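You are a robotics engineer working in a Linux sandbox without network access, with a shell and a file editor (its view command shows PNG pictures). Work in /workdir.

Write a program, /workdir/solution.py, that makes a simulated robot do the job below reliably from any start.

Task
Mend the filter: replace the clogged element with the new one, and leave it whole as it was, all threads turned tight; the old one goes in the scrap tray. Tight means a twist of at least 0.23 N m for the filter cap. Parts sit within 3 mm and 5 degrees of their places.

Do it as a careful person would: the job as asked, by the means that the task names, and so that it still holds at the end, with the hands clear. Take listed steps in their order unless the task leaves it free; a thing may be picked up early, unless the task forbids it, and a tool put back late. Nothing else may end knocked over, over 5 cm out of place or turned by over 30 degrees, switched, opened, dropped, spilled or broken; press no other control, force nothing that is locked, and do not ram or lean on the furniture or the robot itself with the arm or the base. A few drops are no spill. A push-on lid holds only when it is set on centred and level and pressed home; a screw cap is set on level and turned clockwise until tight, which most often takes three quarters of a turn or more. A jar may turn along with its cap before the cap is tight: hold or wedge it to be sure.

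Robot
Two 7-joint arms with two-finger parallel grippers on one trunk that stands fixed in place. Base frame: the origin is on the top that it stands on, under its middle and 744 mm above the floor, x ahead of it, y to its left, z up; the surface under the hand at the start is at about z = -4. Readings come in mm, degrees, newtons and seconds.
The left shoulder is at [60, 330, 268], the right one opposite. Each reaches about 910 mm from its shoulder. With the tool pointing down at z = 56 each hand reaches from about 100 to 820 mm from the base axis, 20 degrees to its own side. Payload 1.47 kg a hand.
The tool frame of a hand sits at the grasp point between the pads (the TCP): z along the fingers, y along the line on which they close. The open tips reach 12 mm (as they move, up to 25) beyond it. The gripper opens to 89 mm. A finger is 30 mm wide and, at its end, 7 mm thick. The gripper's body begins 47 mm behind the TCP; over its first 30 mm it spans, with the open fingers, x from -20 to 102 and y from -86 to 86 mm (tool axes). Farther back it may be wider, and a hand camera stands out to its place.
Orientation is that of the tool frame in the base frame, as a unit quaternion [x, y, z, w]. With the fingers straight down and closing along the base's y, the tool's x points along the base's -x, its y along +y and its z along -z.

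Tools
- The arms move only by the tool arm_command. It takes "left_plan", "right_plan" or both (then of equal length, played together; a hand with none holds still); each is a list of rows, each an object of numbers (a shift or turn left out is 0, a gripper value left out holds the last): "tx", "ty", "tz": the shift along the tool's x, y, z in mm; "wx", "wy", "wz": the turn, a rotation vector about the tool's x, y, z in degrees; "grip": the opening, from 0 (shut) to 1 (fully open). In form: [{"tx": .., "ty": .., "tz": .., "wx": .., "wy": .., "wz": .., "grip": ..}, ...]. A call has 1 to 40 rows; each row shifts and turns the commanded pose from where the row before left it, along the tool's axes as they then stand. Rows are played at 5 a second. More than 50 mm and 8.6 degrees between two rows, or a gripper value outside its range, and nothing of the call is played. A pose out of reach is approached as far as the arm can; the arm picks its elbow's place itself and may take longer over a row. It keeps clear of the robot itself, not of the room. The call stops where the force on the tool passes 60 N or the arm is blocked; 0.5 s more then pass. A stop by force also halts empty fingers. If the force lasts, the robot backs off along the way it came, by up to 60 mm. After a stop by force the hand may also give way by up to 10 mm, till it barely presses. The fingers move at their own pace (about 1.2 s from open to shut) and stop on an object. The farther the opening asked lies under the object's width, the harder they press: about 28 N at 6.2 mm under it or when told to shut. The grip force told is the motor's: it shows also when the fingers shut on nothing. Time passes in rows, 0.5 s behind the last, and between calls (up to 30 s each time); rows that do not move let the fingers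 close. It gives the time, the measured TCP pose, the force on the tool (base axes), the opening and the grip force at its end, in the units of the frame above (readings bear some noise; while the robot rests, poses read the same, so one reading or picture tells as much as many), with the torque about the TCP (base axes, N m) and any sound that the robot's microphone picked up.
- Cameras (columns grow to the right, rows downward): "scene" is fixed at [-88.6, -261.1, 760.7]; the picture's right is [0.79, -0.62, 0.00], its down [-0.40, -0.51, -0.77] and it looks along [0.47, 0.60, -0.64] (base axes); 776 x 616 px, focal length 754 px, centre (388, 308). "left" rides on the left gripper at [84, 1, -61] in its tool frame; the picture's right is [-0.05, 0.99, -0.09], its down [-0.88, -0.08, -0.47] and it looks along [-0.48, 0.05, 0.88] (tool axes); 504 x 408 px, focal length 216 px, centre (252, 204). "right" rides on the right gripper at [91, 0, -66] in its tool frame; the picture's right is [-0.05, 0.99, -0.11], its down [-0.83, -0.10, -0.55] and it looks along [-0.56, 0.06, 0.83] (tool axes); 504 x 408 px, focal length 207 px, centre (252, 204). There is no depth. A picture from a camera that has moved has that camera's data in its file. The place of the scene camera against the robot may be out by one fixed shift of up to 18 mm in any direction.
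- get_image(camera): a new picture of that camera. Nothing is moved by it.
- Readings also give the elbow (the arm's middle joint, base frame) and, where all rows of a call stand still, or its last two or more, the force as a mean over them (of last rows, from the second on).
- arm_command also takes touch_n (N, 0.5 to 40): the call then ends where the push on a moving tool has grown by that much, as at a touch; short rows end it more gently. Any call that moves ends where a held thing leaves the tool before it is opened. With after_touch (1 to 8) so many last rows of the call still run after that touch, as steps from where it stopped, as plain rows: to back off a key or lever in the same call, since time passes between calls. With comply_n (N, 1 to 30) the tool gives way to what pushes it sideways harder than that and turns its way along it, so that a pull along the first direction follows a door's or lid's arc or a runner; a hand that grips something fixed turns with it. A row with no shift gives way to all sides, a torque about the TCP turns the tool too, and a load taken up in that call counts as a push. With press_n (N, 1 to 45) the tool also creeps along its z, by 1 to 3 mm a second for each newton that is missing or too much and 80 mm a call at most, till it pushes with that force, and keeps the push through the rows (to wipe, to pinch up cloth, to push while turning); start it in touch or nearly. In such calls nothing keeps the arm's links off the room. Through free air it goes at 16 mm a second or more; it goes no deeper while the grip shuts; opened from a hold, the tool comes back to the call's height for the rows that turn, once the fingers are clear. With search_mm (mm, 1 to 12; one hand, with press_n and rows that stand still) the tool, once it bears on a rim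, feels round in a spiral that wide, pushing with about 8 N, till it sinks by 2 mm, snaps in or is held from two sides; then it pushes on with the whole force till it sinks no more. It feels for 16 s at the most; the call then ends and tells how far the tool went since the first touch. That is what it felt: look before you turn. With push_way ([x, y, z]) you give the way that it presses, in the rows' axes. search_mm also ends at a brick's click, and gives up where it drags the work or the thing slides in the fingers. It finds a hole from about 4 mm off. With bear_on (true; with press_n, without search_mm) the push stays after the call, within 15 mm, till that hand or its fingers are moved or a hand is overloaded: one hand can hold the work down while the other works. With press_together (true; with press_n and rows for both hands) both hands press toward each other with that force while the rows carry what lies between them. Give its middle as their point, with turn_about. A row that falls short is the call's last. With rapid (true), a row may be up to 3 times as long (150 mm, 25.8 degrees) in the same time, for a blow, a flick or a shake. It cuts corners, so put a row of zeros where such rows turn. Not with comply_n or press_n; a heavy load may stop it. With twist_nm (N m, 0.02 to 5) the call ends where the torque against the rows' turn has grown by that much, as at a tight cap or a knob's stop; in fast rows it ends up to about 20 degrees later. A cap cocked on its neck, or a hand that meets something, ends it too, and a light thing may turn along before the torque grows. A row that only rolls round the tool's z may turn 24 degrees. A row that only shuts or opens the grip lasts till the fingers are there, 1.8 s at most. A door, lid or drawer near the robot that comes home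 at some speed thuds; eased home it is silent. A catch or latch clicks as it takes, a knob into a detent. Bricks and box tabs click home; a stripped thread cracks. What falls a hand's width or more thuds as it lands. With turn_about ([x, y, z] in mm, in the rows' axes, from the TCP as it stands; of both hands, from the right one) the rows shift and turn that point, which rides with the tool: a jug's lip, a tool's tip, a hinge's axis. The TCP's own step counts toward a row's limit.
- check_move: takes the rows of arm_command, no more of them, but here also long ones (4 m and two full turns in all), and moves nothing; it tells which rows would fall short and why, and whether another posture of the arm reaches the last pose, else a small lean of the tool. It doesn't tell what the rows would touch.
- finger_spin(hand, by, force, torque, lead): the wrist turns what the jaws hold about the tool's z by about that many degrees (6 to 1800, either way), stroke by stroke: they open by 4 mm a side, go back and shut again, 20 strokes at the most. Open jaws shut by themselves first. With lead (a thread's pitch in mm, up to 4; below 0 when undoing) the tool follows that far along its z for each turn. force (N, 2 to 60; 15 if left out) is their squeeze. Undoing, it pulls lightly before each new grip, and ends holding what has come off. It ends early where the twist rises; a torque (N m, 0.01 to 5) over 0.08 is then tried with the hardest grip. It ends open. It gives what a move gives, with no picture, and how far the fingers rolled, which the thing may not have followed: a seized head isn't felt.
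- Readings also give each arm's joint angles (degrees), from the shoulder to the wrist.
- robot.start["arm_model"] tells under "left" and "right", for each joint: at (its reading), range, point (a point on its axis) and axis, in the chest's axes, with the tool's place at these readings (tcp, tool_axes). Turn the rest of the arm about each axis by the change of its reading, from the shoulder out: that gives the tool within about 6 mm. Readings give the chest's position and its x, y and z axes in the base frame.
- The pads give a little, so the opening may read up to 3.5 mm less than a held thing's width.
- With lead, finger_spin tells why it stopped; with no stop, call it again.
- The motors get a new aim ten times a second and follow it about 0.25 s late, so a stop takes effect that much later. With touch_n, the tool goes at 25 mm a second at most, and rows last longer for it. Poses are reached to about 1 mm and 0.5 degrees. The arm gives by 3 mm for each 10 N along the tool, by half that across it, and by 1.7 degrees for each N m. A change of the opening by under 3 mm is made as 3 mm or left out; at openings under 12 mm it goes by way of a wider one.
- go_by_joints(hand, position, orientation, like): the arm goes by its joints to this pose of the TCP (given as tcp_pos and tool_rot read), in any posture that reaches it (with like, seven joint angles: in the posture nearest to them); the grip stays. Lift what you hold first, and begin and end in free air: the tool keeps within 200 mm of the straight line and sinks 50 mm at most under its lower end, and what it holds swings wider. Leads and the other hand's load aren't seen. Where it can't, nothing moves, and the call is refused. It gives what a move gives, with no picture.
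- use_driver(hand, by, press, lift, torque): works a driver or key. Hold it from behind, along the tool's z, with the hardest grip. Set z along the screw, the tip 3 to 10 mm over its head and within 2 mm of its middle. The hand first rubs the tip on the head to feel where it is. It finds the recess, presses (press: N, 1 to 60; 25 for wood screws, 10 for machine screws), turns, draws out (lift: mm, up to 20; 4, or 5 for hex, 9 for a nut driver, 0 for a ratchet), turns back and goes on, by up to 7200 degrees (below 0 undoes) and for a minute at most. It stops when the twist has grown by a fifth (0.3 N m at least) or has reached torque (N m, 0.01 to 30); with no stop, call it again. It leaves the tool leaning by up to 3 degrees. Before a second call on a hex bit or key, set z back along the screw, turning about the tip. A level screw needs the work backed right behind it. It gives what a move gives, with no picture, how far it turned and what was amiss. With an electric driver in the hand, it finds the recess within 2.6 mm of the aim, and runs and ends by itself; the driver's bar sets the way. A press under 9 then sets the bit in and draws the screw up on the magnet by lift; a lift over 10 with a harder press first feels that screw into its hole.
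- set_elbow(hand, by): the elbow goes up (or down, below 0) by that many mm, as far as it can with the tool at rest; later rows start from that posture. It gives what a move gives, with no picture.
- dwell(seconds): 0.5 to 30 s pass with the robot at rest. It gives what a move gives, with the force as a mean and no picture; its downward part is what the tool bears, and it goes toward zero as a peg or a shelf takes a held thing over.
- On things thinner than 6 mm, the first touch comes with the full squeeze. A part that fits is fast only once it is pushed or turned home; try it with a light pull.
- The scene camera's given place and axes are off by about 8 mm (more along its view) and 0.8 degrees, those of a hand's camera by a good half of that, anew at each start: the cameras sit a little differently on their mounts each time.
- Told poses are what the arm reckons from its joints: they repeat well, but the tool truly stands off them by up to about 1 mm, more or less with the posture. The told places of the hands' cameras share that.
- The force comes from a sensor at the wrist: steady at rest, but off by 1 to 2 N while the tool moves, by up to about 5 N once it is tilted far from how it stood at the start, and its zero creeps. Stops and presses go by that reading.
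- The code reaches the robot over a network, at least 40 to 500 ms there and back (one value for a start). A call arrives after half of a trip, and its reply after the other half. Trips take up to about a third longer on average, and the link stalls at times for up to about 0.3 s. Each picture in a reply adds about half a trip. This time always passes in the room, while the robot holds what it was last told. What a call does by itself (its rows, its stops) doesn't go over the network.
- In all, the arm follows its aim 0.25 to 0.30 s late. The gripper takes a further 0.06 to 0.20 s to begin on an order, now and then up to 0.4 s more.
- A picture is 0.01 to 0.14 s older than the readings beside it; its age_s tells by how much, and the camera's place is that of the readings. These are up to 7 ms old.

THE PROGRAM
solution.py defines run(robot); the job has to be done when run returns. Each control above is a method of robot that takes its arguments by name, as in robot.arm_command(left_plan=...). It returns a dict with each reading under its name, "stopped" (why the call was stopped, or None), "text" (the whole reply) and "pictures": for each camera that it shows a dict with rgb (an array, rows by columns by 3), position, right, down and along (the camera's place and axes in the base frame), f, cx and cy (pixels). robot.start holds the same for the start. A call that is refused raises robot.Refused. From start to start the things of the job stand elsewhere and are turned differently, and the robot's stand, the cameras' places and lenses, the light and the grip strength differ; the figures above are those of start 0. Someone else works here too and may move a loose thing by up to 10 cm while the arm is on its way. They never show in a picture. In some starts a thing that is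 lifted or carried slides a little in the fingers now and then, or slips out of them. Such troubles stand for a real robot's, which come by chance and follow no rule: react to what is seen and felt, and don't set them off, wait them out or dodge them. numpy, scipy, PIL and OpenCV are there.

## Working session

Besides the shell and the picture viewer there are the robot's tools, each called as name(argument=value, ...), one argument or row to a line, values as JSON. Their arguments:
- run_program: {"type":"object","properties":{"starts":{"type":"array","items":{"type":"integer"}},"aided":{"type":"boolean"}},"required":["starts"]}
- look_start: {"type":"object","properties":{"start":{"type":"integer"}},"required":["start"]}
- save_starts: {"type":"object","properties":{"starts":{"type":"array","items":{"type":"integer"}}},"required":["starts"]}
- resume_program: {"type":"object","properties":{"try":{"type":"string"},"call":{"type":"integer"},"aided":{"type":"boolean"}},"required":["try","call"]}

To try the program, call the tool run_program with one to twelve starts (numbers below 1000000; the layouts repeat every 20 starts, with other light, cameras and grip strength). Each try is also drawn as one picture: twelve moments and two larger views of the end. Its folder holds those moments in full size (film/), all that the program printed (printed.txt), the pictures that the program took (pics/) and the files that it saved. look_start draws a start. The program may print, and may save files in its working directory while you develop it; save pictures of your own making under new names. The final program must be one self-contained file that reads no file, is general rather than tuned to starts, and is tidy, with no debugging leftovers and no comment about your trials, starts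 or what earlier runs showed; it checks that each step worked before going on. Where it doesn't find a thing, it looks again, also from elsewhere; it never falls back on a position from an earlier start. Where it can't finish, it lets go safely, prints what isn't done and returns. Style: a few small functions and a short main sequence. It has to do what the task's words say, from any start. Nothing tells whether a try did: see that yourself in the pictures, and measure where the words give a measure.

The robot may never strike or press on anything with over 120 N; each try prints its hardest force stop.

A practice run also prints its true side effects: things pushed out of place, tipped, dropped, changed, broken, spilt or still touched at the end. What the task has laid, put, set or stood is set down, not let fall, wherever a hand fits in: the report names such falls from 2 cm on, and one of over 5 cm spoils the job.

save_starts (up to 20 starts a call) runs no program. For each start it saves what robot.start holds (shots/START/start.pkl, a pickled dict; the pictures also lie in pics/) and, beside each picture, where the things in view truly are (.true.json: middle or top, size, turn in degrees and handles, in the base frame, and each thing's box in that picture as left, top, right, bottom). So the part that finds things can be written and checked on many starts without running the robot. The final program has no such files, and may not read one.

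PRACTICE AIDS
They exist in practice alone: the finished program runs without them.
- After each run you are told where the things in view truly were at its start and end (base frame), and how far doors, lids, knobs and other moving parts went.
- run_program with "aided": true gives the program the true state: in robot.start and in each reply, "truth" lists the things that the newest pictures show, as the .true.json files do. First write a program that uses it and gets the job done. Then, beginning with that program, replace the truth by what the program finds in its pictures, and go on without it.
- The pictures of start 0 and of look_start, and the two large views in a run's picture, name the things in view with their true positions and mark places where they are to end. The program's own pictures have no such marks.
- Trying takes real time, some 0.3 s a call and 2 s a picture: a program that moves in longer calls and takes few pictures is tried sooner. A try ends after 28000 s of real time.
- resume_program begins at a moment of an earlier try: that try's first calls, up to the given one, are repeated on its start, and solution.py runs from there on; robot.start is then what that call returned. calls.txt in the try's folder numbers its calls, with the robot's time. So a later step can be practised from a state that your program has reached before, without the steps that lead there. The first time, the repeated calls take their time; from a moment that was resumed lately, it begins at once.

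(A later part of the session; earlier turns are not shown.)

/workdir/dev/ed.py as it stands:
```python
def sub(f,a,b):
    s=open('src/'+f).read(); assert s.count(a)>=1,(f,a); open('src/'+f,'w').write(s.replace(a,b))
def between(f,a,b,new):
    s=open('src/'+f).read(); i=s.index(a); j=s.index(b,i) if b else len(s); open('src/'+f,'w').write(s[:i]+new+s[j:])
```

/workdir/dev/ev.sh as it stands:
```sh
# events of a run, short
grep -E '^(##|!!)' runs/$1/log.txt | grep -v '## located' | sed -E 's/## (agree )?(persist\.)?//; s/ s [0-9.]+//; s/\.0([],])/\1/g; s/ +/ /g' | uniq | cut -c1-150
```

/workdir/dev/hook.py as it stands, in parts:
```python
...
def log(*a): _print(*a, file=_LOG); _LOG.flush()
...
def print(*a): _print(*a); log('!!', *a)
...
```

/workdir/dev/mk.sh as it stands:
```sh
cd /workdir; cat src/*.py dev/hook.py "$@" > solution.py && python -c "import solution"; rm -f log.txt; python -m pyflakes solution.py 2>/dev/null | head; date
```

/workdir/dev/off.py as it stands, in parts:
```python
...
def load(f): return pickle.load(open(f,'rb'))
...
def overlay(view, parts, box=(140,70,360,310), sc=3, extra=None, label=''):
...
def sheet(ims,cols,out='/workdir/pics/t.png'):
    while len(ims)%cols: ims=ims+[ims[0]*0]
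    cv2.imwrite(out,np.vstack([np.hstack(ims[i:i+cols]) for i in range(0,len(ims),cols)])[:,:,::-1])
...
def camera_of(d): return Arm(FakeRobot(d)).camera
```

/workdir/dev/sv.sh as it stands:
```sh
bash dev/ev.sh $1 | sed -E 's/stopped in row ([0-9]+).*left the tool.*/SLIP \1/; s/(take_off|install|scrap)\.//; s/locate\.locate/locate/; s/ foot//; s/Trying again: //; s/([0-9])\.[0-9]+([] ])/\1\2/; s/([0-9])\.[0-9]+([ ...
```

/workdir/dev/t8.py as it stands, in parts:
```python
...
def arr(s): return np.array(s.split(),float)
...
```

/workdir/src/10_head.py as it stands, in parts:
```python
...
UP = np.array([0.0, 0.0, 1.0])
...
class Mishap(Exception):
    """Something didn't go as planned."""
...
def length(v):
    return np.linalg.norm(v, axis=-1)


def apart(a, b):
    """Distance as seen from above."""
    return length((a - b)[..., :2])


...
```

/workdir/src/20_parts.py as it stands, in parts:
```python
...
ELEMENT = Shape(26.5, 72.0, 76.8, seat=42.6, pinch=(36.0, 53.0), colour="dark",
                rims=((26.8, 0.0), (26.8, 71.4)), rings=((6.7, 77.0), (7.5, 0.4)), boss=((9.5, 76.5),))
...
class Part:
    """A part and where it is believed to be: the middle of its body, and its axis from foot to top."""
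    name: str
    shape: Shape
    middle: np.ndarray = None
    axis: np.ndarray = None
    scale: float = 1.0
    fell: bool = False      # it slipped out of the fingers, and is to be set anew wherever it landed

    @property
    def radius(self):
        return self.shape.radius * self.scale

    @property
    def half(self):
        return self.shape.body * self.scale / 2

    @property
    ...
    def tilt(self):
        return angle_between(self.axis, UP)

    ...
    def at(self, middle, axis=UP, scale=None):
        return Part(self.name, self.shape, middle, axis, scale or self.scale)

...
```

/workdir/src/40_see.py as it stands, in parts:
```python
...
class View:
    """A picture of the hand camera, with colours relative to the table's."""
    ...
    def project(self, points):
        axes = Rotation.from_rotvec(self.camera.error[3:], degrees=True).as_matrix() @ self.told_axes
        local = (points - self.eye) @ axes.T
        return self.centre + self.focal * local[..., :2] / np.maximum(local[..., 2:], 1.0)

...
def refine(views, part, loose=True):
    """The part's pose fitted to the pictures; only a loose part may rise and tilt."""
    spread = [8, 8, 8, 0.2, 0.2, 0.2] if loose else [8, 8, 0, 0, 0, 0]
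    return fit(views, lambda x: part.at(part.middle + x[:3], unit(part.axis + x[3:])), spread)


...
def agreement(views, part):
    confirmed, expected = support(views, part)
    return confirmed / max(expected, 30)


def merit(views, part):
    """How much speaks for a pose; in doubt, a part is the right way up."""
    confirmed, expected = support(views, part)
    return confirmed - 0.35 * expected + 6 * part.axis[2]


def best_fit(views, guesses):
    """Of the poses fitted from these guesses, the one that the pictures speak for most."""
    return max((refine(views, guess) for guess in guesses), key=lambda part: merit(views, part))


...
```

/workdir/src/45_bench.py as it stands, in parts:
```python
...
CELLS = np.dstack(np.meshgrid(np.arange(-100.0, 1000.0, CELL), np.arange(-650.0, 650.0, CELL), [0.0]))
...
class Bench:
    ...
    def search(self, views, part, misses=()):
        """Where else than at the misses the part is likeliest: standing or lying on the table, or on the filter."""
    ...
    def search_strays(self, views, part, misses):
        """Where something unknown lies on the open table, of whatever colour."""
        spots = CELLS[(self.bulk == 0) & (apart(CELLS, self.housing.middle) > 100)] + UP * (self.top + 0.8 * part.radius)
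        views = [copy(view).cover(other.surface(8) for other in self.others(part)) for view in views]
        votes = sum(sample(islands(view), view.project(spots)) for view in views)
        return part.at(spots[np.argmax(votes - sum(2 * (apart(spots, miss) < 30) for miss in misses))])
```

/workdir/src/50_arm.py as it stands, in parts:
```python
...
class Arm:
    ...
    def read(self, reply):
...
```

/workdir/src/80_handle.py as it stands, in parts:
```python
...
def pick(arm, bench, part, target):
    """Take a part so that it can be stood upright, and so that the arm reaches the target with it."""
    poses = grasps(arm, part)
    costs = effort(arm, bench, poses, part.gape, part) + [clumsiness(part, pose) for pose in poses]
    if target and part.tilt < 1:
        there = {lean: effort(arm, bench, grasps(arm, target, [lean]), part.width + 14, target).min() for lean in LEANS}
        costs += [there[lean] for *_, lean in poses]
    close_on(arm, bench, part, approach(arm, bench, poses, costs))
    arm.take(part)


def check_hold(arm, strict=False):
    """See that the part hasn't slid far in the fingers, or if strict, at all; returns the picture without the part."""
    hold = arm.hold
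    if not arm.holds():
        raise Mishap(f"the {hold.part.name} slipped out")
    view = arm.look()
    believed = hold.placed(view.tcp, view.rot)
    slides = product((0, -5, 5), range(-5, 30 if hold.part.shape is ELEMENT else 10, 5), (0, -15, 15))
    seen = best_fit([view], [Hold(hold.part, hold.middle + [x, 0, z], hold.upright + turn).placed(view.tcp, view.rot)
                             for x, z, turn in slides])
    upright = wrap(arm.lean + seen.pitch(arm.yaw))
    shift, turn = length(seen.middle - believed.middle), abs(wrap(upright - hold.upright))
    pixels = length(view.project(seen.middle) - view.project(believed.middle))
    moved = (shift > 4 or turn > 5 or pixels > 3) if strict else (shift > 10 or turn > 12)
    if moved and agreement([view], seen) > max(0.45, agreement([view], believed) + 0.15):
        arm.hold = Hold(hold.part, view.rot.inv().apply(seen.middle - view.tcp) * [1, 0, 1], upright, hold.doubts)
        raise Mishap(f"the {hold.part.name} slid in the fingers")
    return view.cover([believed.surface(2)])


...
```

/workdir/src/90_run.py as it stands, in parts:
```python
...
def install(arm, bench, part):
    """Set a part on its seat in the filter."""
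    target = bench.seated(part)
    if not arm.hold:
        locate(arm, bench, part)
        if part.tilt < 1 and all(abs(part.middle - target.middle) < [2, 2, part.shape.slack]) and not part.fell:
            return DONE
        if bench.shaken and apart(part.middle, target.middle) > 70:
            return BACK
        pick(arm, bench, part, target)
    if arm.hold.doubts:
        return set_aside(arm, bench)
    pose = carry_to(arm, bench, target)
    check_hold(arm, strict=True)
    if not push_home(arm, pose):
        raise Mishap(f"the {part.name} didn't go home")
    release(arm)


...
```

```bash
cd /workdir && bash dev/sv.sh 035_start314 | sed -n '/locate new/,$p' | head -24; grep -E "scrap.(carry|set_down)|carry_to" runs/035_start313/log.txt | cut -c1-200
```

```text
locate new [318 288 -0] tilt 0.1 A 0.91 | ([318, 288], [-1, 80], 0)
!! the new isn't between the fingers
locate new [374 318 4] tilt 19.8 A 0.33 | ([375, 319], [-1, 80], 0)
locate new [374 317 -0] tilt 0.3 A 0.86 | ([375, 319], [-1, 80], 0)
locate clogged [144 -19 4] tilt 0.1 A 0.83 | ([145, -19], [3, 84], 0)
locate new [374 317 -0] tilt 0.3 A 0.92 | ([375, 319], [-1, 80], 0)
check_hold new [281 173 95] tilt 2.6 A 0.88 | ([277, 173], [92, 173], 0)
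check_hold new [276 172 91] tilt 0.2 A 0.45 | ([277, 173], [92, 173], 0)
!! the new slid in the fingers
lower 4 [-0 0.03 4]
locate new [279 364 0] tilt 0.4 A 0.92 | ([280, 366], [-1, 80], 0)
locate clogged [144 -19 4] tilt 0.1 A 0.82 | ([145, -19], [3, 84], 0)
locate new [279 365 -0] tilt 0.3 A 0.90 | ([280, 366], [-1, 80], 0)
check_hold new [277 177 96] tilt 2.4 A 0.86 | ([277, 173], [92, 174], 0)
check_hold new [276 172 92] tilt 0.5 A 0.65 | ([277, 173], [92, 174], 0)
!! the new slid in the fingers
lower 4 [ 0 -1.54 4]
locate new [ 558 -174 -0] tilt 0.1 A 0.93 | ([559, -174], [-1, 80], 0)
locate clogged [144 -19 4] tilt 0.1 A 0.81 | ([145, -19], [3, 84], 0)
locate new [ 557 -174 -0] tilt 0.1 A 0.93 | ([559, -174], [-1, 80], 0)
lower -0 [ 0 -0.24 -0]
locate new [276 171 44] tilt 0.3 A 0.91 | ([277, 172], [43, 125], 0)
locate strainer [ 339 -110 -0] tilt 0.2 A 0.87 | ([340, -110], [-1, 17], 0)
lower 0 [0 0.87 0]
199 carry_to.approach.reaches CHECK every row is in reach
200 scrap.carry_to.approach t 308.7 [242.7, 20.8, 155.2] F [0.3, 0.1, -0.6] Tz 0.0 w 54.2 27.2 j [70, -8, -8, 139, -1, 50, 1]  
201 scrap.carry_to.approach t 312.2 [113.7, -169.1, 109.3] F [0.2, -0.2, -0.5] Tz 0.01 w 54.2 26.8 j [89, -70, -24, 181, -25, 69, 19]  
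204 carry_to.approach.reaches CHECK every row is in reach
205 scrap.carry_to.approach t 315.4 [113.6, -169.0, 110.4] F [0.0, 0.0, -0.8] Tz 0.0 w 54.2 27.2 j [89, -70, -24, 181, -24, 69, 19]  
206 scrap.carry_to.approach t 316.4 [120.2, -149.5, 110.0] F [0.0, -0.2, -0.6] Tz 0.0 w 54.2 27.3 j [91, -61, -26, 178, -26, 62, 18]  
209 scrap.set_down.lower t 320.2 [119.9, -150.0, 88.7] F [-0.2, 0.1, -0.6] Tz 0.01 w 54.2 27.1 j [90, -57, -28, 180, -29, 57, 19]  
210 scrap.set_down.lower t 325.4 [120.7, -149.4, 69.4] F [-0.1, -0.7, 1.2] Tz 0.02 w 54.2 26.8 j [96, -54, -40, 181, -40, 53, 25] stopped in row 23 (right hand): the force on the tool change 
212 scrap.set_down.release t 328.3 [119.7, -150.0, 109.3] F [0.4, -0.3, 0.0] Tz 0.01 w 67.6 0.1 j [97, -64, -33, 178, -33, 66, 24]  
241 carry_to.approach.reaches CHECK every row is in reach
242 install.carry_to.approach t 380.0 [178.0, 123.4, 184.5] F [0.3, -0.1, -0.4] Tz 0.01 w 54.2 27.3 j [59, 3, 16, 121, 0, 56, -30]  
243 install.carry_to.approach t 382.4 [242.4, 20.8, 155.7] F [0.2, -0.1, -0.3] Tz 0.01 w 54.2 27.6 j [51, -9, 11, 139, 2, 50, -1]  
276 carry_to.approach.reaches CHECK every row is in reach
277 install.carry_to.approach t 434.4 [280.8, -128.7, 70.0] F [0.2, -0.2, -0.2] Tz 0.0 w 48.4 27.4 j [14, -17, 32, 162, 16, 34, 63]  
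278 install.carry_to.approach t 438.6 [242.6, 20.7, 164.2] F [0.2, -0.4, 0.1] Tz 0.01 w 48.4 27.6 j [33, -11, 29, 138, 7, 51, -5]  
314 carry_to.approach.reaches CHECK every row is in reach
315 install.carry_to.approach t 502.1 [260.0, 251.1, 71.3] F [-0.1, -0.4, -0.2] Tz 0.01 w 36.3 26.8 j [61, 38, 13, 90, -10, 53, -39]  
316 install.carry_to.approach t 505.7 [242.6, 20.8, 177.8] F [0.0, 0.0, 0.1] Tz 0.0 w 36.3 26.7 j [53, -10, 10, 137, 2, 54, -2]  
351 carry_to.approach.reaches CHECK every row is in reach
352 install.carry_to.approach t 560.4 [319.6, 170.4, 156.1] F [0.1, -0.2, -3.5] Tz 0.0 w 40.3 27.6 j [70, 22, -8, 100, 4, 58, -2]  
353 install.carry_to.approach t 564.6 [241.9, 20.3, 262.9] F [-0.1, -0.4, -3.0] Tz 0.0 w 40.3 27.1 j [72, -16, -9, 127, -3, 69, 2]  
```

```bash
cd /workdir && python - <<'EOF'
exec(open('dev/ed.py').read())
sub('80_handle.py','costs += [there[lean] for *_, lean in poses]','costs += [there[pose[4]] for pose in poses]')
sub('45_bench.py','''        spots = CELLS[(self.bulk == 0) & (apart(CELLS, self.housing.middle) > 100)] + UP * (self.top + 0.8 * part.radius)
''','''        height = self.top + 0.8 * part.radius
        spots = CELLS[(self.bulk == 0) & (apart(CELLS, self.housing.middle) > 100)] + UP * height
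''')
EOF
grep -n "\*_" src/*.py; grep -E "stock|check_hold|located new|grips.grip" runs/035_start314/log.txt | sed -n '1,3p;18,60p' | cut -c1-200
```

```text
3 take_stock.survey.recentre t 5.6 [309.6, -20.4, 349.1] F [-0.3, -0.2, 0.3] Tz 0.0 w 88.9 0.1 j [46, -16, 4, 113, 1, 82, -131]  
5 take_stock.survey.grip t 7.3 [310.1, -20.3, 350.4] F [-0.1, 0.0, 0.0] Tz 0.0 w 88.9 0.0 j [50, -16, 1, 113, 0, 83, -130]  
6 take_stock.survey t 9.2 [280.5, 173.0, 390.0] F [0.1, 0.1, 0.3] Tz 0.0 w 88.9 0.0 j [57, 30, 9, 48, 6, 110, -130]  
29 take_stock.measure_filter.reaches CHECK every row is in reach
30 take_stock.measure_filter t 53.6 [266.5, 173.9, 299.7] F [0.1, -0.1, 0.2] Tz 0.0 w 88.9 0.1 j [72, 13, -5, 89, 1, 78, 119]  
31 take_stock.measure_filter PIC
32 take_stock.measure_filter.reaches CHECK every row is in reach
33 take_stock.measure_filter t 55.7 [270.0, 168.3, 213.5] F [-0.3, -0.1, -0.2] Tz 0.0 w 88.9 0.1 j [71, 14, -5, 102, 2, 64, 118]  
34 take_stock.measure_filter PIC
35 take_stock.measure_filter.reaches CHECK every row is in reach
36 take_stock.measure_filter t 57.5 [210.9, 244.4, 223.3] F [-0.1, -0.3, 0.4] Tz 0.0 w 88.9 0.1 j [79, 25, -5, 85, 2, 70, 126]  
37 take_stock.measure_filter PIC
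38 take_stock.measure_filter.reaches CHECK every row is in reach
39 take_stock.measure_filter t 62.0 [233.7, 89.1, 223.0] F [-0.2, 0.0, 0.0] Tz 0.0 w 88.9 0.1 j [65, -3, 2, 121, 0, 62, 0]  
40 take_stock.measure_filter PIC
41 take_stock.measure_filter.reaches CHECK every row is in reach
42 take_stock.measure_filter t 63.8 [268.4, 178.3, 213.6] F [-0.1, -0.2, 0.1] Tz -0.01 w 88.9 0.1 j [65, 16, 4, 99, -1, 65, 0]  
43 take_stock.measure_filter PIC
44 take_stock.measure_filter.reaches CHECK every row is in reach
45 take_stock.measure_filter t 65.9 [265.6, 172.3, 299.2] F [0.4, -0.1, -0.3] Tz 0.0 w 88.9 0.0 j [64, 13, 4, 89, -1, 78, 1]  
46 take_stock.measure_filter PIC
47 take_stock.measure_filter.reaches CHECK every row is in reach
48 take_stock.measure_filter t 70.3 [267.4, 173.2, 298.8] F [0.2, -0.2, 0.0] Tz 0.01 w 88.9 0.0 j [56, 13, 13, 89, -3, 78, -118]  
49 take_stock.measure_filter PIC
50 take_stock.measure_filter.reaches CHECK every row is in reach
51 take_stock.measure_filter t 72.3 [356.3, 184.5, 223.5] F [-0.1, -0.3, 0.0] Tz 0.0 w 88.9 0.0 j [54, 24, 7, 85, -3, 70, -126]  
52 take_stock.measure_filter PIC
53 take_stock.measure_filter.reaches CHECK every row is in reach
54 take_stock.measure_filter t 74.2 [260.8, 172.1, 213.7] F [-0.1, -0.1, -0.2] Tz 0.0 w 88.9 0.0 j [58, 15, 11, 101, -3, 65, -117]  
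55 take_stock.measure_filter PIC
## agree take_stock.measure_filter cap foot [276.66 172.07  65.73] tilt 0.0 s 1.044 A 0.82 | true ([277.0, 172.0], [65.0, 169.0], 0)
## stock cap foot [276.66 172.07  65.73] tilt 0.0 s 1.044 top -0.9586398650021444 cam [-4.96 -4.45  0.92  0.66  0.45 -0.35] | true ([277.0, 172.0], [65.0, 169.0], 0)
## stock new element foot [324.6  285.04  -4.38] tilt 11.0 s 1.044 | true ([318.0, 288.0], [-1.0, 80.0], 0)
70 close_on.grips.grip t 94.9 [276.9, 172.2, 181.7] F [2.3, 2.0, 0.1] Tz 0.01 w 42.0 27.2 j [78, 17, -13, 103, 5, 60, 117]  
75 take_head.grips.grip t 100.2 [276.9, 172.4, 181.7] F [0.3, -0.2, 0.1] Tz 0.0 w 42.0 26.6 j [78, 17, -12, 103, 4, 60, 117]  
80 take_head.grips.grip t 105.6 [276.9, 172.4, 181.9] F [0.2, -0.1, 0.2] Tz -0.01 w 41.6 27.8 j [77, 17, -12, 103, 4, 60, 117]  
86 take_head.grips.grip t 117.5 [277.1, 172.2, 184.0] F [0.1, -0.1, 0.1] Tz 0.0 w 41.6 27.1 j [74, 17, -9, 103, 3, 60, 118]  
92 take_head.grips.grip t 129.3 [276.8, 172.3, 186.1] F [-0.1, -0.3, -0.1] Tz -0.01 w 41.6 27.2 j [72, 16, -6, 103, 2, 60, 118]  
98 take_head.grips.grip t 140.6 [276.6, 172.5, 188.5] F [1.9, 1.8, 0.1] Tz 0.02 w 41.6 28.3 j [71, 17, -5, 102, 2, 61, 119]  
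104 take_head.grips.grip t 152.3 [276.9, 171.9, 189.6] F [2.0, 1.3, -0.1] Tz 0.01 w 41.6 27.1 j [70, 16, -4, 103, 1, 61, 119]  
110 check_hold.holds.grip t 166.5 [379.1, 30.5, 160.3] F [0.1, -0.3, -1.0] Tz -0.01 w 41.6 27.4 j [39, 7, 10, 121, -2, 52, 2]  
111 take_off.set_aside.check_hold PIC
142 close_on.grips.grip t 218.0 [276.8, 172.2, 158.8] F [-0.3, 0.0, 0.2] Tz 0.0 w 38.1 26.8 j [56, 19, 11, 105, -4, 57, 3]  
146 check_hold.holds.grip t 225.4 [439.1, -111.6, 73.2] F [-0.2, -0.1, -0.3] Tz 0.0 w 38.1 26.8 j [37, 9, -7, 135, 1, 36, 44]  
147 take_off.set_aside.check_hold PIC
178 close_on.grips.grip t 274.7 [276.3, 171.6, 144.1] F [0.0, -0.2, 0.1] Tz 0.0 w 50.4 27.2 j [67, 19, 0, 106, 0, 54, 0]  
```

```bash
cd /workdir && grep -E "^## agree.*check_hold|install.*check_hold PIC|located new" runs/035_start314/log.txt | cut -c1-150; grep -A7 "located new" runs/035_start314/log.txt | grep grips | cut -c1-150; cat > dev/t35.py <<'EOF'
import sys; __name__='x'
exec(open('/workdir/dev/t8.py').read())
d='/workdir/runs/035_start314'; cam=camera_of(d); View(load(sorted(glob.glob(d+'/*.pkl'))[0]),cam,89); cam.error=np.array([-4.96,-4.45,0.92,0.66,0.45,-0.35])
L=open(d+'/log.txt').read().split('\n'); ims=[]
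for i,l in enumerate(L):
    if 'install.check_hold PIC' in l and L[i+1].startswith('## agree'):
        p=load(glob.glob(d+'/'+l.split()[0]+'_*.pkl')[0]); v=View(p,cam,p['width'])
        bel=Part('n',ELEMENT,None,UP,1.044); bel.middle=arr(re.search(r'foot \[(.*?)\]',L[i+2])[1])+UP*bel.half
        seen=best_fit([v],[bel.at(bel.middle+UP*z) for z in (0,3,5)])
        ims+=[overlay(v,[q],(140,170,380,408),2) for q in (bel,seen)]
sheet(ims,4)
EOF
python dev/t35.py
```

```text
## located new element foot [318.47 288.14  -0.96] tilt 0.0 s 1.044 | true ([318.0, 288.0], [-1.0, 80.0], 0)
## located new element foot [374.84 318.    -0.96] tilt 0.0 s 1.044 | true ([375.0, 319.0], [-1.0, 80.0], 0)
## located new element foot [374.96 318.26  -0.96] tilt 0.0 s 1.044 | true ([375.0, 319.0], [-1.0, 80.0], 0)
308 install.check_hold PIC
## agree install.check_hold new element foot [281.93 173.83  95.87] tilt 2.6 s 1.044 A 0.88 | true ([277.0, 173.0], [92.0, 173.0], 0)
## agree install.check_hold new element foot [276.35 172.21  91.96] tilt 0.2 s 1.044 A 0.45 | true ([277.0, 173.0], [92.0, 173.0], 0)
313 install.set_aside.check_hold PIC
## located new element foot [279.88 365.39  -0.96] tilt 0.0 s 1.044 | true ([280.0, 366.0], [-1.0, 80.0], 0)
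## located new element foot [279.66 365.55  -0.96] tilt 0.0 s 1.044 | true ([280.0, 366.0], [-1.0, 80.0], 0)
364 install.check_hold PIC
## agree install.check_hold new element foot [277.6  177.5   96.73] tilt 2.4 s 1.044 A 0.86 | true ([277.0, 173.0], [92.0, 174.0], 0)
## agree install.check_hold new element foot [276.13 172.19  92.75] tilt 0.5 s 1.044 A 0.65 | true ([277.0, 173.0], [92.0, 174.0], 0)
369 install.set_aside.check_hold PIC
## located new element foot [ 558.17 -174.57   -0.96] tilt 0.0 s 1.044 | true ([559.0, -174.0], [-1.0, 80.0], 0)
## located new element foot [ 558.08 -174.7    -0.96] tilt 0.0 s 1.044 | true ([559.0, -174.0], [-1.0, 80.0], 0)
418 install.check_hold PIC
## located new element foot [276.62 172.26  43.51] tilt 0.0 s 1.044 | true ([277.0, 172.0], [43.0, 125.0], 0)
456 install.check_hold PIC
490 install.check_hold PIC
524 install.check_hold PIC
252 close_on.grips.grip t 397.3 [317.2, 285.9, 67.4] F [-0.6, -0.4, -0.1] Tz -0.02 w 0.0 22.7 j [48, 42, 23, 92, -25, 36, 15]  
303 close_on.grips.grip t 481.8 [370.6, 315.6, 66.9] F [0.3, -0.1, 2.7] Tz 0.01 w 56.3 26.8 j [91, 50, -30, 89, 8, 21, 34]  
359 close_on.grips.grip t 571.1 [280.6, 360.5, 65.7] F [0.0, -0.4, 0.8] Tz -0.02 w 56.3 27.1 j [54, 49, 20, 87, 8, 22, -44]  
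413 close_on.grips.grip t 661.5 [558.3, -175.5, 68.0] F [0.0, -0.3, 0.4] Tz 0.0 w 56.3 27.9 j [30, 23, -13, 116, 8, 42, -6]  
```

View /workdir/pics/t.png

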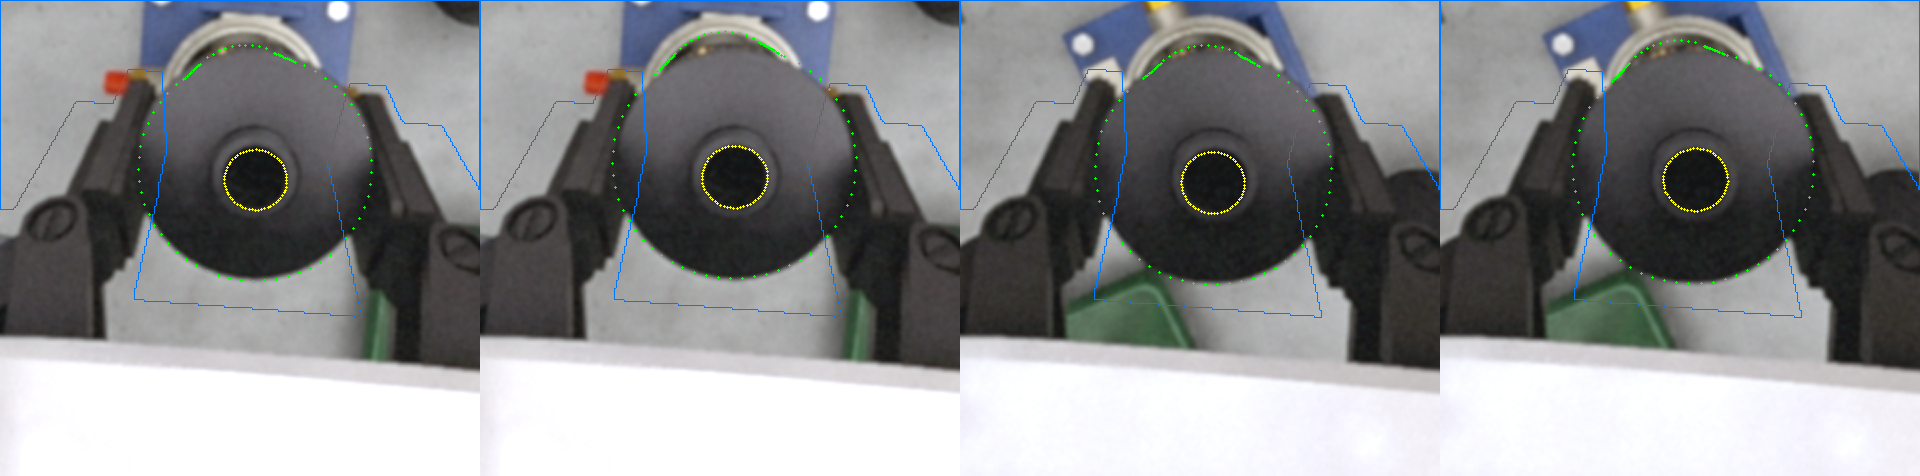

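```bash
cd /workdir && grep -h -B2 "slid in the" runs/0[23]*/log.txt | grep agree | sed -E 's/## agree //; s/ s [0-9.]+//' | cut -c1-140 | head -40
```

```text
install.check_hold new element foot [293.86 161.52 111.88] tilt 10.2 A 0.52 | true ([290.0, 160.0], [89.0, 162.0], 1)
install.check_hold new element foot [290.73 160.38 115.01] tilt 0.3 A 0.32 | true ([290.0, 160.0], [89.0, 162.0], 1)
install.set_aside.check_hold new element foot [260.3  408.16  92.31] tilt 9.2 A 0.93 | true ([259.0, 403.0], [86.0, 169.0], 9)
install.set_aside.check_hold new element foot [260.76 410.45 115.22] tilt 0.5 A 0.19 | true ([259.0, 403.0], [86.0, 169.0], 9)
install.check_hold new element foot [291.36 158.15 113.77] tilt 1.7 A 0.86 | true ([292.0, 157.0], [111.0, 186.0], 2)
install.check_hold new element foot [290.49 160.12 114.97] tilt 0.5 A 0.23 | true ([292.0, 157.0], [111.0, 186.0], 2)
take_off.set_aside.check_hold cap foot [359.67 191.06 156.36] tilt 0.8 A 0.92 | true ([359.0, 190.0], [154.0, 252.0], 1)
take_off.set_aside.check_hold cap foot [359.29 190.61 160.06] tilt 0.2 A 0.47 | true ([359.0, 190.0], [154.0, 252.0], 1)
install.set_aside.check_hold new element foot [ 401.47 -226.01  153.07] tilt 79.6 A 0.81 | true ([383.0, -212.0], [138.0, 197.0], 90)
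install.set_aside.check_hold new element foot [ 406.67 -231.28  167.09] tilt 89.7 A 0.51 | true ([383.0, -212.0], [138.0, 197.0], 90)
install.set_aside.check_hold retainer foot [ 456.74 -453.22  115.16] tilt 2.0 A 0.99 | true ([456.0, -454.0], [115.0, 128.0], 1)
install.set_aside.check_hold retainer foot [ 459.47 -450.24  117.41] tilt 0.3 A 0.07 | true ([456.0, -454.0], [115.0, 128.0], 1)
take_off.set_aside.check_hold retainer foot [219.82   9.82 142.46] tilt 1.1 A 0.99 | true ([220.0, 10.0], [143.0, 155.0], 1)
take_off.set_aside.check_hold retainer foot [219.59   9.98 145.52] tilt 0.3 A 0.08 | true ([220.0, 10.0], [143.0, 155.0], 1)
install.set_aside.check_hold cap foot [164.86  49.49 116.77] tilt 5.4 A 0.65 | true ([160.0, 50.0], [114.0, 209.0], 1)
install.set_aside.check_hold cap foot [160.65  50.35 116.4 ] tilt 0.3 A 0.37 | true ([160.0, 50.0], [114.0, 209.0], 1)
take_off.set_aside.check_hold cap foot [139.4   49.05 141.23] tilt 3.6 A 0.85 | true ([141.0, 50.0], [143.0, 236.0], 1)
take_off.set_aside.check_hold cap foot [139.9   49.84 144.13] tilt 0.1 A 0.66 | true ([141.0, 50.0], [143.0, 236.0], 1)
scrap.check_hold clogged element foot [ 259.41 -144.61  110.14] tilt 1.2 A 0.90 | true ([259.0, -144.0], [109.0, 184.0], 1)
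scrap.check_hold clogged element foot [ 259.49 -144.41  113.97] tilt 0.0 A 0.31 | true ([259.0, -144.0], [109.0, 184.0], 1)
install.check_hold retainer foot [310.34  33.4  145.54] tilt 2.0 A 0.97 | true ([310.0, 34.0], [146.0, 158.0], 0)
install.check_hold retainer foot [310.72  34.6  140.7 ] tilt 0.0 A 0.15 | true ([310.0, 34.0], [146.0, 158.0], 0)
install.check_hold new element foot [177.47  78.86 114.63] tilt 0.2 A 0.83 | true ([178.0, 78.0], [113.0, 193.0], 1)
install.check_hold new element foot [177.55  78.36 117.43] tilt 0.4 A 0.36 | true ([178.0, 78.0], [113.0, 193.0], 1)
take_off.set_aside.check_hold retainer foot [137.29  73.02 154.43] tilt 3.9 A 0.89 | true ([139.0, 72.0], [151.0, 167.0], 3)
take_off.set_aside.check_hold retainer foot [139.93  69.98 152.26] tilt 0.3 A 0.26 | true ([139.0, 72.0], [151.0, 167.0], 3)
install.check_hold retainer foot [276.3  171.29 155.21] tilt 6.1 A 0.87 | true ([277.0, 173.0], [156.0, 170.0], 0)
install.check_hold retainer foot [276.62 172.65 158.62] tilt 0.4 A 0.34 | true ([277.0, 173.0], [156.0, 170.0], 0)
scrap.set_aside.check_hold clogged element foot [207.71 -89.36 103.43] tilt 1.2 A 0.97 | true ([207.0, -89.0], [100.0, 174.0], 1)
scrap.set_aside.check_hold clogged element foot [199.78 -89.49 101.77] tilt 0.3 A 0.06 | true ([207.0, -89.0], [100.0, 174.0], 1)
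scrap.check_hold clogged element foot [ 260.39 -139.31   41.74] tilt 0.6 A 0.84 | true ([259.0, -140.0], [40.0, 116.0], 1)
scrap.check_hold clogged element foot [ 260.05 -139.63   44.67] tilt 0.4 A 0.46 | true ([259.0, -140.0], [40.0, 116.0], 1)
take_off.set_aside.check_hold retainer foot [320.53 249.96  33.69] tilt 0.5 A 0.98 | true ([321.0, 250.0], [33.0, 46.0], 1)
take_off.set_aside.check_hold retainer foot [320.82 249.62  38.56] tilt 0.1 A 0.19 | true ([321.0, 250.0], [33.0, 46.0], 1)
take_off.set_aside.check_hold cap foot [141.17  88.98  33.03] tilt 1.0 A 0.84 | true ([141.0, 89.0], [32.0, 124.0], 0)
take_off.set_aside.check_hold cap foot [140.94  89.2   37.14] tilt 0.4 A 0.49 | true ([141.0, 89.0], [32.0, 124.0], 0)
take_off.set_aside.check_hold cap foot [ 579.52 -222.74   42.36] tilt 8.1 A 0.90 | true ([579.0, -232.0], [38.0, 132.0], 1)
take_off.set_aside.check_hold cap foot [ 580.38 -230.58   40.15] tilt 0.3 A 0.28 | true ([579.0, -232.0], [38.0, 132.0], 1)
take_off.set_aside.check_hold cap foot [ 468.14 -196.81   74.63] tilt 89.3 A 0.92 | true ([501.0, -233.0], [20.0, 130.0], 82)
take_off.set_aside.check_hold cap foot [ 472.37 -199.76   78.19] tilt 90.1 A 0.77 | true ([501.0, -233.0], [20.0, 130.0], 82)
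```

```bash
cd /workdir && cat >> dev/t35.py <<'EOF'
for i,l in enumerate(L):
    if 'install.check_hold PIC' in l and L[i+1].startswith('## agree'):
        p=load(glob.glob(d+'/'+l.split()[0]+'_*.pkl')[0]); v=View(p,cam,p['width'])
        bel=Part('n',ELEMENT,None,UP,1.044); bel.middle=arr(re.search(r'foot \[(.*?)\]',L[i+2])[1])+UP*bel.half
        for z in (0,3,5):
            s=refine([v],bel.at(bel.middle+UP*z)); print(z,s.middle-bel.middle,s.tilt.round(1),length(v.project(s.middle)-v.project(bel.middle)).round(1),agreement([v],s).round(2),merit([v],s).round(1))
EOF
python dev/t35.py
```

```text
0 [3.87 1.25 3.8 ] 2.6 4.6 0.88 54.8
3 [3.88 1.23 3.83] 2.6 4.6 0.88 55.0
5 [1.38 2.5  6.76] 2.5 3.1 0.48 18.2
0 [-0.25  1.85  1.9 ] 1.8 2.1 0.72 40.8
3 [-0.58  2.12  2.06] 2.4 2.6 0.74 42.2
5 [0.06 1.81 8.8 ] 1.6 1.1 0.4 9.4
```

```bash
cd /workdir && python - <<'EOF'
exec(open('dev/ed.py').read())
sub('20_parts.py','''wherever it landed
''','''wherever it landed
    slides: int = 0         # how often it was seen to slide in them
''')
sub('80_handle.py','''        raise Mishap(f"the {hold.part.name} slid in the fingers")''','''        hold.part.slides += 1
        raise Mishap(f"the {hold.part.name} slid in the fingers")''')
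sub('90_run.py','check_hold(arm, strict=True)','check_hold(arm, strict=part.slides < 3)')
EOF
timeout 280 python dev/smoke.py 2 2>&1 | tail -4; awk 'length>120{print FILENAME": "FNR}' src/*.py; rm -rf bak/src6; cp -r src bak/src6; bash dev/mk.sh
```

```text
Trying again: the strainer slipped out
Trying again: the cap isn't between the fingers
The filter is mended.
404 calls
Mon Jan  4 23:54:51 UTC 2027
```

run_program(
  starts=[311,331,333,322,323,320,321,324,325,328,330,337],
  aided=true,
)

```text
start 311: the program ran to its end; ended at 811 s after 407 calls; force stops 0; side effects: none; picture: runs/036_start311/film.png
truly, at the start (base frame, mm): new element middle [418.0, -11.0, 33.0], turned 7.0 degrees; filter cap middle [535.0, 25.0, 107.0], turned 111.0 degrees; diesel scrap top [798.0, -21.0, -1.0], turned -35.0 degrees; leaflet middle [631.0, 284.0, 129.0], turned 5.0 degrees
truly, at the end (base frame, mm): new element middle [535.0, 25.0, 75.0], turned 18.0 degrees; filter cap middle [535.0, 25.0, 106.0], turned 55.0 degrees; clogged element middle [801.0, -20.0, 37.0], turned 50.0 degrees; diesel scrap top [798.0, -21.0, -1.0], turned -35.0 degrees
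The filter is mended.

start 331: the program ran to its end; ended at 701 s after 406 calls; force stops 0; side effects: none; picture: runs/036_start331/film.png
truly, at the start (base frame, mm): new element middle [418.0, -11.0, 33.0], turned 7.0 degrees; filter cap middle [535.0, 25.0, 107.0], turned 111.0 degrees; diesel scrap top [798.0, -21.0, -1.0], turned -35.0 degrees; leaflet middle [631.0, 284.0, 129.0], turned 5.0 degrees
truly, at the end (base frame, mm): new element middle [535.0, 25.0, 75.0], turned 18.0 degrees; filter cap middle [535.0, 25.0, 106.0], turned 58.0 degrees; clogged element middle [803.0, -20.0, 37.0], turned 50.0 degrees; diesel scrap top [798.0, -21.0, -1.0], turned -35.0 degrees
The filter is mended.

start 333: the program ran to its end; ended at 769 s after 455 calls; force stops 0; side effects: none; picture: runs/036_start333/film.png
truly, at the start (base frame, mm): new element middle [178.0, 124.0, 38.0], turned 15.0 degrees; filter cap middle [243.0, 20.0, 113.0], turned 31.0 degrees; diesel scrap top [118.0, -168.0, 3.0], turned -94.0 degrees; leaflet middle [523.0, 116.0, 130.0], turned -107.0 degrees; scrap tray middle [118.0, -168.0, 12.0], turned -94.0 degrees
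truly, at the end (base frame, mm): new element middle [243.0, 21.0, 80.0], turned -27.0 degrees; filter cap middle [243.0, 20.0, 112.0], turned 164.0 degrees; clogged element middle [115.0, -170.0, 42.0], turned -140.0 degrees; diesel scrap top [118.0, -168.0, 3.0], turned -94.0 degrees; leaflet middle [523.0, 116.0, 130.0], turned -107.0 degrees; scrap tray middle [118.0, -168.0, 12.0], turned -94.0 degrees
Trying again: the strainer isn't between the fingers
The filter is mended.

start 322: the program ran to its end; ended at 758 s after 455 calls; force stops 0; side effects: none; picture: runs/036_start322/film.png
truly, at the start (base frame, mm): new element middle [248.0, 217.0, 35.0], turned -62.0 degrees; filter cap middle [240.0, 89.0, 114.0], turned 160.0 degrees; diesel scrap top [170.0, -172.0, -2.0], turned -129.0 degrees; leaflet middle [549.0, -45.0, 122.0], turned -79.0 degrees
truly, at the end (base frame, mm): new element middle [240.0, 89.0, 79.0], turned -67.0 degrees; filter cap middle [240.0, 89.0, 112.0], turned -25.0 degrees; clogged element middle [171.0, -174.0, 39.0], turned -103.0 degrees; diesel scrap top [170.0, -171.0, -2.0], turned -129.0 degrees; leaflet middle [549.0, -45.0, 122.0], turned -79.0 degrees; scrap tray middle [170.0, -171.0, 6.0], turned -129.0 degrees
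Trying again: the strainer isn't between the fingers
The filter is mended.

start 323: the program ran to its end; ended at 891 s after 414 calls; force stops 0; side effects: none; picture: runs/036_start323/film.png
truly, at the start (base frame, mm): new element middle [204.0, 47.0, 33.0], turned 153.0 degrees; filter cap middle [318.0, -91.0, 113.0], turned -129.0 degrees; diesel scrap top [164.0, -174.0, -5.0], turned -53.0 degrees; leaflet middle [545.0, -92.0, 120.0], turned -107.0 degrees; scrap tray middle [164.0, -174.0, 3.0], turned -53.0 degrees
truly, at the end (base frame, mm): filter cap middle [318.0, -91.0, 110.0], turned 15.0 degrees; clogged element middle [165.0, -175.0, 36.0], turned -85.0 degrees; diesel scrap top [164.0, -174.0, -5.0], turned -53.0 degrees; leaflet middle [545.0, -92.0, 120.0], turned -107.0 degrees; scrap tray middle [164.0, -174.0, 3.0], turned -53.0 degrees
The filter is mended.

start 320: the program ran to its end; ended at 726 s after 411 calls; force stops 0; side effects: none; picture: runs/036_start320/film.png
truly, at the start (base frame, mm): new element middle [270.0, 303.0, 32.0], turned -62.0 degrees; filter cap middle [291.0, 160.0, 103.0], turned 177.0 degrees; diesel scrap top [379.0, 22.0, 0.0], turned -79.0 degrees; scrap tray middle [379.0, 22.0, 8.0], turned -79.0 degrees; leaflet middle [578.0, 255.0, 121.0], turned -94.0 degrees
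truly, at the end (base frame, mm): new element middle [290.0, 160.0, 72.0], turned -115.0 degrees; filter cap middle [291.0, 160.0, 101.0], turned -12.0 degrees; clogged element middle [381.0, 25.0, 36.0], turned -99.0 degrees; diesel scrap top [380.0, 22.0, 0.0], turned -79.0 degrees; scrap tray middle [380.0, 22.0, 8.0], turned -79.0 degrees
The filter is mended.

start 321: the program ran to its end; ended at 925 s after 558 calls; force stops 0; side effects: none; picture: runs/036_start321/film.png
truly, at the start (base frame, mm): new element middle [220.0, 249.0, 37.0], turned -85.0 degrees; filter cap middle [245.0, 57.0, 109.0], turned -93.0 degrees; diesel scrap top [258.0, -142.0, 3.0], turned -64.0 degrees; leaflet middle [534.0, -79.0, 135.0], turned -99.0 degrees; scrap tray middle [258.0, -142.0, 11.0], turned -64.0 degrees
truly, at the end (base frame, mm): new element middle [245.0, 57.0, 78.0], turned -42.0 degrees; filter cap middle [245.0, 57.0, 109.0], turned -88.0 degrees; clogged element middle [261.0, -145.0, 41.0], turned -114.0 degrees; diesel scrap top [259.0, -142.0, 3.0], turned -64.0 degrees; leaflet middle [534.0, -79.0, 135.0], turned -99.0 degrees; scrap tray middle [259.0, -142.0, 11.0], turned -64.0 degrees
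Trying again: stopped in row 28 (right hand): the held thing left the tool; the commanded pose is now the measured one
Trying again: stopped in row 12 (right hand): the held thing left the tool; the commanded pose is now the measured one
Trying again: the new element slid in the fingers
Trying again: the retainer isn't between the fingers
The filter is mended.

start 324: the program ran to its end; ended at 764 s after 411 calls; force stops 0; side effects: none; picture: runs/036_start324/film.png
truly, at the start (base frame, mm): new element middle [117.0, 116.0, 28.0], turned 55.0 degrees; filter cap middle [274.0, 120.0, 96.0], turned -86.0 degrees; diesel scrap top [135.0, -2.0, -3.0], turned -95.0 degrees; leaflet middle [491.0, 187.0, 130.0], turned -90.0 degrees
truly, at the end (base frame, mm): filter cap middle [274.0, 120.0, 96.0], turned -14.0 degrees; clogged element middle [136.0, -5.0, 33.0], turned -133.0 degrees; diesel scrap top [135.0, -2.0, -3.0], turned -95.0 degrees; leaflet middle [491.0, 187.0, 130.0], turned -90.0 degrees; scrap tray middle [135.0, -2.0, 6.0], turned -95.0 degrees
The filter is mended.

start 325: the program ran to its end; ended at 857 s after 504 calls; force stops 0; side effects: none; picture: runs/036_start325/film.png
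truly, at the start (base frame, mm): new element middle [352.0, 145.0, 32.0], turned -95.0 degrees; filter cap middle [311.0, 35.0, 102.0], turned -81.0 degrees; diesel scrap top [257.0, -143.0, -1.0], turned -96.0 degrees; scrap tray middle [257.0, -143.0, 8.0], turned -96.0 degrees; leaflet middle [612.0, 63.0, 119.0], turned -68.0 degrees
truly, at the end (base frame, mm): new element middle [311.0, 36.0, 73.0], turned -9.0 degrees; filter cap middle [311.0, 35.0, 102.0], turned -148.0 degrees; clogged element middle [261.0, -145.0, 36.0], turned -94.0 degrees; diesel scrap top [257.0, -143.0, -1.0], turned -96.0 degrees; scrap tray middle [257.0, -143.0, 8.0], turned -96.0 degrees; leaflet middle [612.0, 63.0, 119.0], turned -68.0 degrees
Trying again: the new element slid in the fingers
Trying again: the retainer slid in the fingers
The filter is mended.

start 328: the program ran to its end; ended at 810 s after 443 calls; force stops 0; side effects: none; picture: runs/036_start328/film.png
truly, at the start (base frame, mm): new element middle [348.0, 191.0, 38.0], turned 57.0 degrees; filter cap middle [297.0, 18.0, 114.0], turned 95.0 degrees; diesel scrap top [239.0, -214.0, 4.0], turned -145.0 degrees; leaflet middle [633.0, -14.0, 139.0], turned -104.0 degrees; scrap tray middle [239.0, -214.0, 13.0], turned -145.0 degrees
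truly, at the end (base frame, mm): new element middle [297.0, 18.0, 81.0], turned 47.0 degrees; filter cap middle [297.0, 18.0, 112.0], turned -30.0 degrees; clogged element middle [240.0, -216.0, 43.0], turned -79.0 degrees; diesel scrap top [239.0, -214.0, 4.0], turned -145.0 degrees; scrap tray middle [239.0, -214.0, 13.0], turned -145.0 degrees; leaflet middle [633.0, -14.0, 139.0], turned -104.0 degrees
Trying again: stopped in row 6 (right hand): the held thing left the tool; the commanded pose is now the measured one
The filter is mended.

start 330: the program ran to its end; ended at 808 s after 460 calls; force stops 0; side effects: none; picture: runs/036_start330/film.png
truly, at the start (base frame, mm): new element middle [348.0, 116.0, 33.0], turned 95.0 degrees; filter cap middle [274.0, 22.0, 108.0], turned -88.0 degrees; diesel scrap top [255.0, -221.0, -2.0], turned -71.0 degrees; leaflet middle [582.0, -54.0, 137.0], turned -93.0 degrees; scrap tray middle [255.0, -221.0, 7.0], turned -71.0 degrees
truly, at the end (base frame, mm): new element middle [274.0, 23.0, 76.0], turned 97.0 degrees; filter cap middle [274.0, 22.0, 108.0], turned 152.0 degrees; clogged element middle [257.0, -224.0, 37.0], turned -148.0 degrees; diesel scrap top [255.0, -221.0, -2.0], turned -71.0 degrees; leaflet middle [582.0, -54.0, 137.0], turned -93.0 degrees; scrap tray middle [255.0, -221.0, 7.0], turned -71.0 degrees
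Trying again: stopped in row 11 (right hand): the held thing left the tool; the commanded pose is now the measured one
The filter is mended.

start 337: the program ran to its end; ended at 775 s after 426 calls; force stops 0; side effects: none; picture: runs/036_start337/film.png
truly, at the start (base frame, mm): new element middle [163.0, 180.0, 31.0], turned -108.0 degrees; filter cap middle [314.0, 94.0, 105.0], turned -93.0 degrees; diesel scrap top [287.0, -111.0, -4.0], turned -119.0 degrees; leaflet middle [565.0, -48.0, 119.0], turned -82.0 degrees; scrap tray middle [287.0, -111.0, 4.0], turned -119.0 degrees
truly, at the end (base frame, mm): new element middle [314.0, 95.0, 74.0], turned -38.0 degrees; filter cap middle [314.0, 94.0, 105.0], turned -176.0 degrees; clogged element middle [287.0, -109.0, 35.0], turned -108.0 degrees; diesel scrap top [287.0, -111.0, -4.0], turned -119.0 degrees; scrap tray middle [287.0, -111.0, 4.0], turned -119.0 degrees; leaflet middle [565.0, -48.0, 119.0], turned -82.0 degrees
The filter is mended.
```

```bash
cd /workdir && cat > dev/fin.py <<'EOF'
import sys,glob,re
for d in sorted(glob.glob('/workdir/runs/'+sys.argv[1])):
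    L=open(d+'/log.txt').read().split('\n'); out=[]
    for n in ('new element','strainer','retainer'):
        l=[x for x in L if x.startswith('## located '+n)]
        out.append(re.sub(r'\.0','',l[-1].split('true')[1]) if l else None)
    tz=[float(re.search(r'Tz (\S+)',x)[1]) for x in L if 'turn_cap' in x and 'Tz' in x]
    feel=[x.split()[-1] for x in L if x.startswith('## feel')]
    extra=set(re.sub(r'\d+','N',m) for x in L for m in re.findall(r"\{'(.*?)'",x))
    F=max(max(abs(float(v)) for v in m.split(',')) for x in L for m in re.findall(r' F \[(.*?)\]',x))
    print(d[-3:],*out,'Tz',tz[-1:],'feel',feel[1:],'F',F,extra or '')
EOF
python dev/fin.py '03[56]*'; ls runs/036_start311 | grep -v pkl | head -30; cat runs/036_start311/*.txt | grep -v "^[0-9#]" | head -20 | cut -c1-300
```

```text
302  ([240, 89], [39, 120], 0)  ([240, 88], [114, 132], 0)  ([240, 89], [127, 141], 0) Tz [-0.08] feel ['165.64', '163.44'] F 3.0 
303  ([318, -91], [36, 118], 0)  ([318, -91], [113, 131], 0)  ([318, -90], [126, 140], 0) Tz [0.05] feel ['165.54', '162.74'] F 3.4 
306  ([179, 79], [41, 120], 0)  ([178, 78], [115, 132], 0)  ([178, 79], [127, 140], 0) Tz [0.03] feel ['163.14', '163.04'] F 3.5 
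307  ([293, 33], [40, 121], 0)  ([295, 33], [116, 134], 0)  ([294, 33], [128, 142], 0) Tz [0.05] feel ['165.14', '165.14'] F 9.5 {'the right tool went since the first touch'}
311 None  ([500, -150], [-5, 12], 0)  ([380, 90], [-5, 8], 0) Tz [-0.01] feel ['156.04'] F 3.0 {'heard'}
312  ([250, 160], [33, 106], 0)  ([249, 160], [101, 117], 0)  ([250, 161], [113, 125], 0) Tz [0.09] feel ['145.84', '145.54'] F 4.4 {'heard'}
313  ([243, 20], [41, 119], 0)  ([243, 20], [114, 132], 0)  ([242, 20], [127, 140], 0) Tz [0.02] feel ['162.74', '161.94'] F 3.7 
314  ([277, 172], [43, 125], 0)  ([277, 173], [120, 137], 0)  ([277, 173], [132, 146], 0) Tz [0.04] feel ['168.44', '168.54'] F 2.9 
315  ([278, 147], [31, 103], 0)  ([278, 147], [99, 115], 0)  ([278, 147], [110, 122], 0) Tz [0.04] feel ['144.04', '142.64'] F 3.8 
316  ([286, 90], [34, 105], 0)  ([287, 91], [101, 117], 0)  ([286, 90], [112, 124], 0) Tz [0.06] feel ['146.84', '144.34'] F 3.0 
318  ([306, 7], [34, 106], 0)  ([306, 7], [101, 117], 0)  ([306, 7], [112, 124], 0) Tz [0.06] feel ['145.94', '144.54'] F 3.2 
319  ([320, 35], [40, 119], 0)  ([321, 35], [113, 131], 0)  ([320, 36], [126, 139], 0) Tz [-0.05] feel ['161.44', '161.54'] F 4.0 
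311  ([535, 25], [37, 113], 0)  ([535, 26], [108, 125], 0)  ([535, 25], [120, 133], 0) Tz [0.0] feel ['156.14', '155.14'] F 3.0 
320  ([290, 160], [35, 108], 0)  ([290, 160], [103, 119], 0)  ([291, 160], [115, 127], 0) Tz [0.0] feel ['149.84', '147.54'] F 2.7 
321  ([246, 57], [40, 116], 0)  ([245, 57], [111, 128], 0)  ([245, 57], [123, 136], 0) Tz [0.03] feel ['156.74', '156.74'] F 2.6 
322  ([241, 89], [39, 120], 0)  ([241, 89], [114, 132], 0)  ([240, 89], [127, 141], 0) Tz [-0.03] feel ['165.94', '163.74'] F 3.1 
323  ([319, -91], [36, 118], 0)  ([319, -91], [113, 131], 0)  ([318, -91], [126, 140], 0) Tz [0.09] feel ['165.54', '162.74'] F 3.0 
324  ([274, 120], [32, 103], 0)  ([274, 119], [98, 114], 0)  ([274, 119], [109, 122], 0) Tz [0.02] feel ['141.44', '141.34'] F 4.1 
325  ([311, 36], [35, 110], 0)  ([311, 36], [105, 121], 0)  ([311, 36], [116, 129], 0) Tz [-0.05] feel ['149.94', '149.94'] F 3.8 
328  ([297, 18], [42, 120], 0)  ([298, 18], [115, 132], 0)  ([298, 19], [127, 140], 0) Tz [-0.02] feel ['163.94', '162.64'] F 4.0 
330  ([274, 22], [37, 115], 0)  ([273, 23], [110, 128], 0)  ([274, 23], [122, 136], 0) Tz [-0.01] feel ['157.84', '157.94'] F 3.9 {'heard'}
331  ([535, 25], [37, 113], 0)  ([535, 26], [108, 125], 0)  ([535, 25], [120, 133], 0) Tz [-0.12] feel ['155.44', '154.44'] F 3.6 
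333  ([243, 21], [41, 119], 0)  ([243, 20], [114, 132], 0)  ([243, 20], [127, 140], 0) Tz [0.04] feel ['162.54', '161.74'] F 3.0 
337  ([314, 94], [35, 113], 0)  ([315, 94], [108, 125], 0)  ([313, 95], [120, 134], 0) Tz [0.04] feel ['155.84', '156.04'] F 3.8 
calls.txt
film
film.png
log.txt
map013.png
map096.png
map130.png
map165.png
pics
printed.txt
solution.py
st096.pk
st130.pk
st165.pk
st200.pk
st237.pk
st275.pk
st309.pk
st343.pk
start.pk
!! The filter is mended.
The filter is mended.
```

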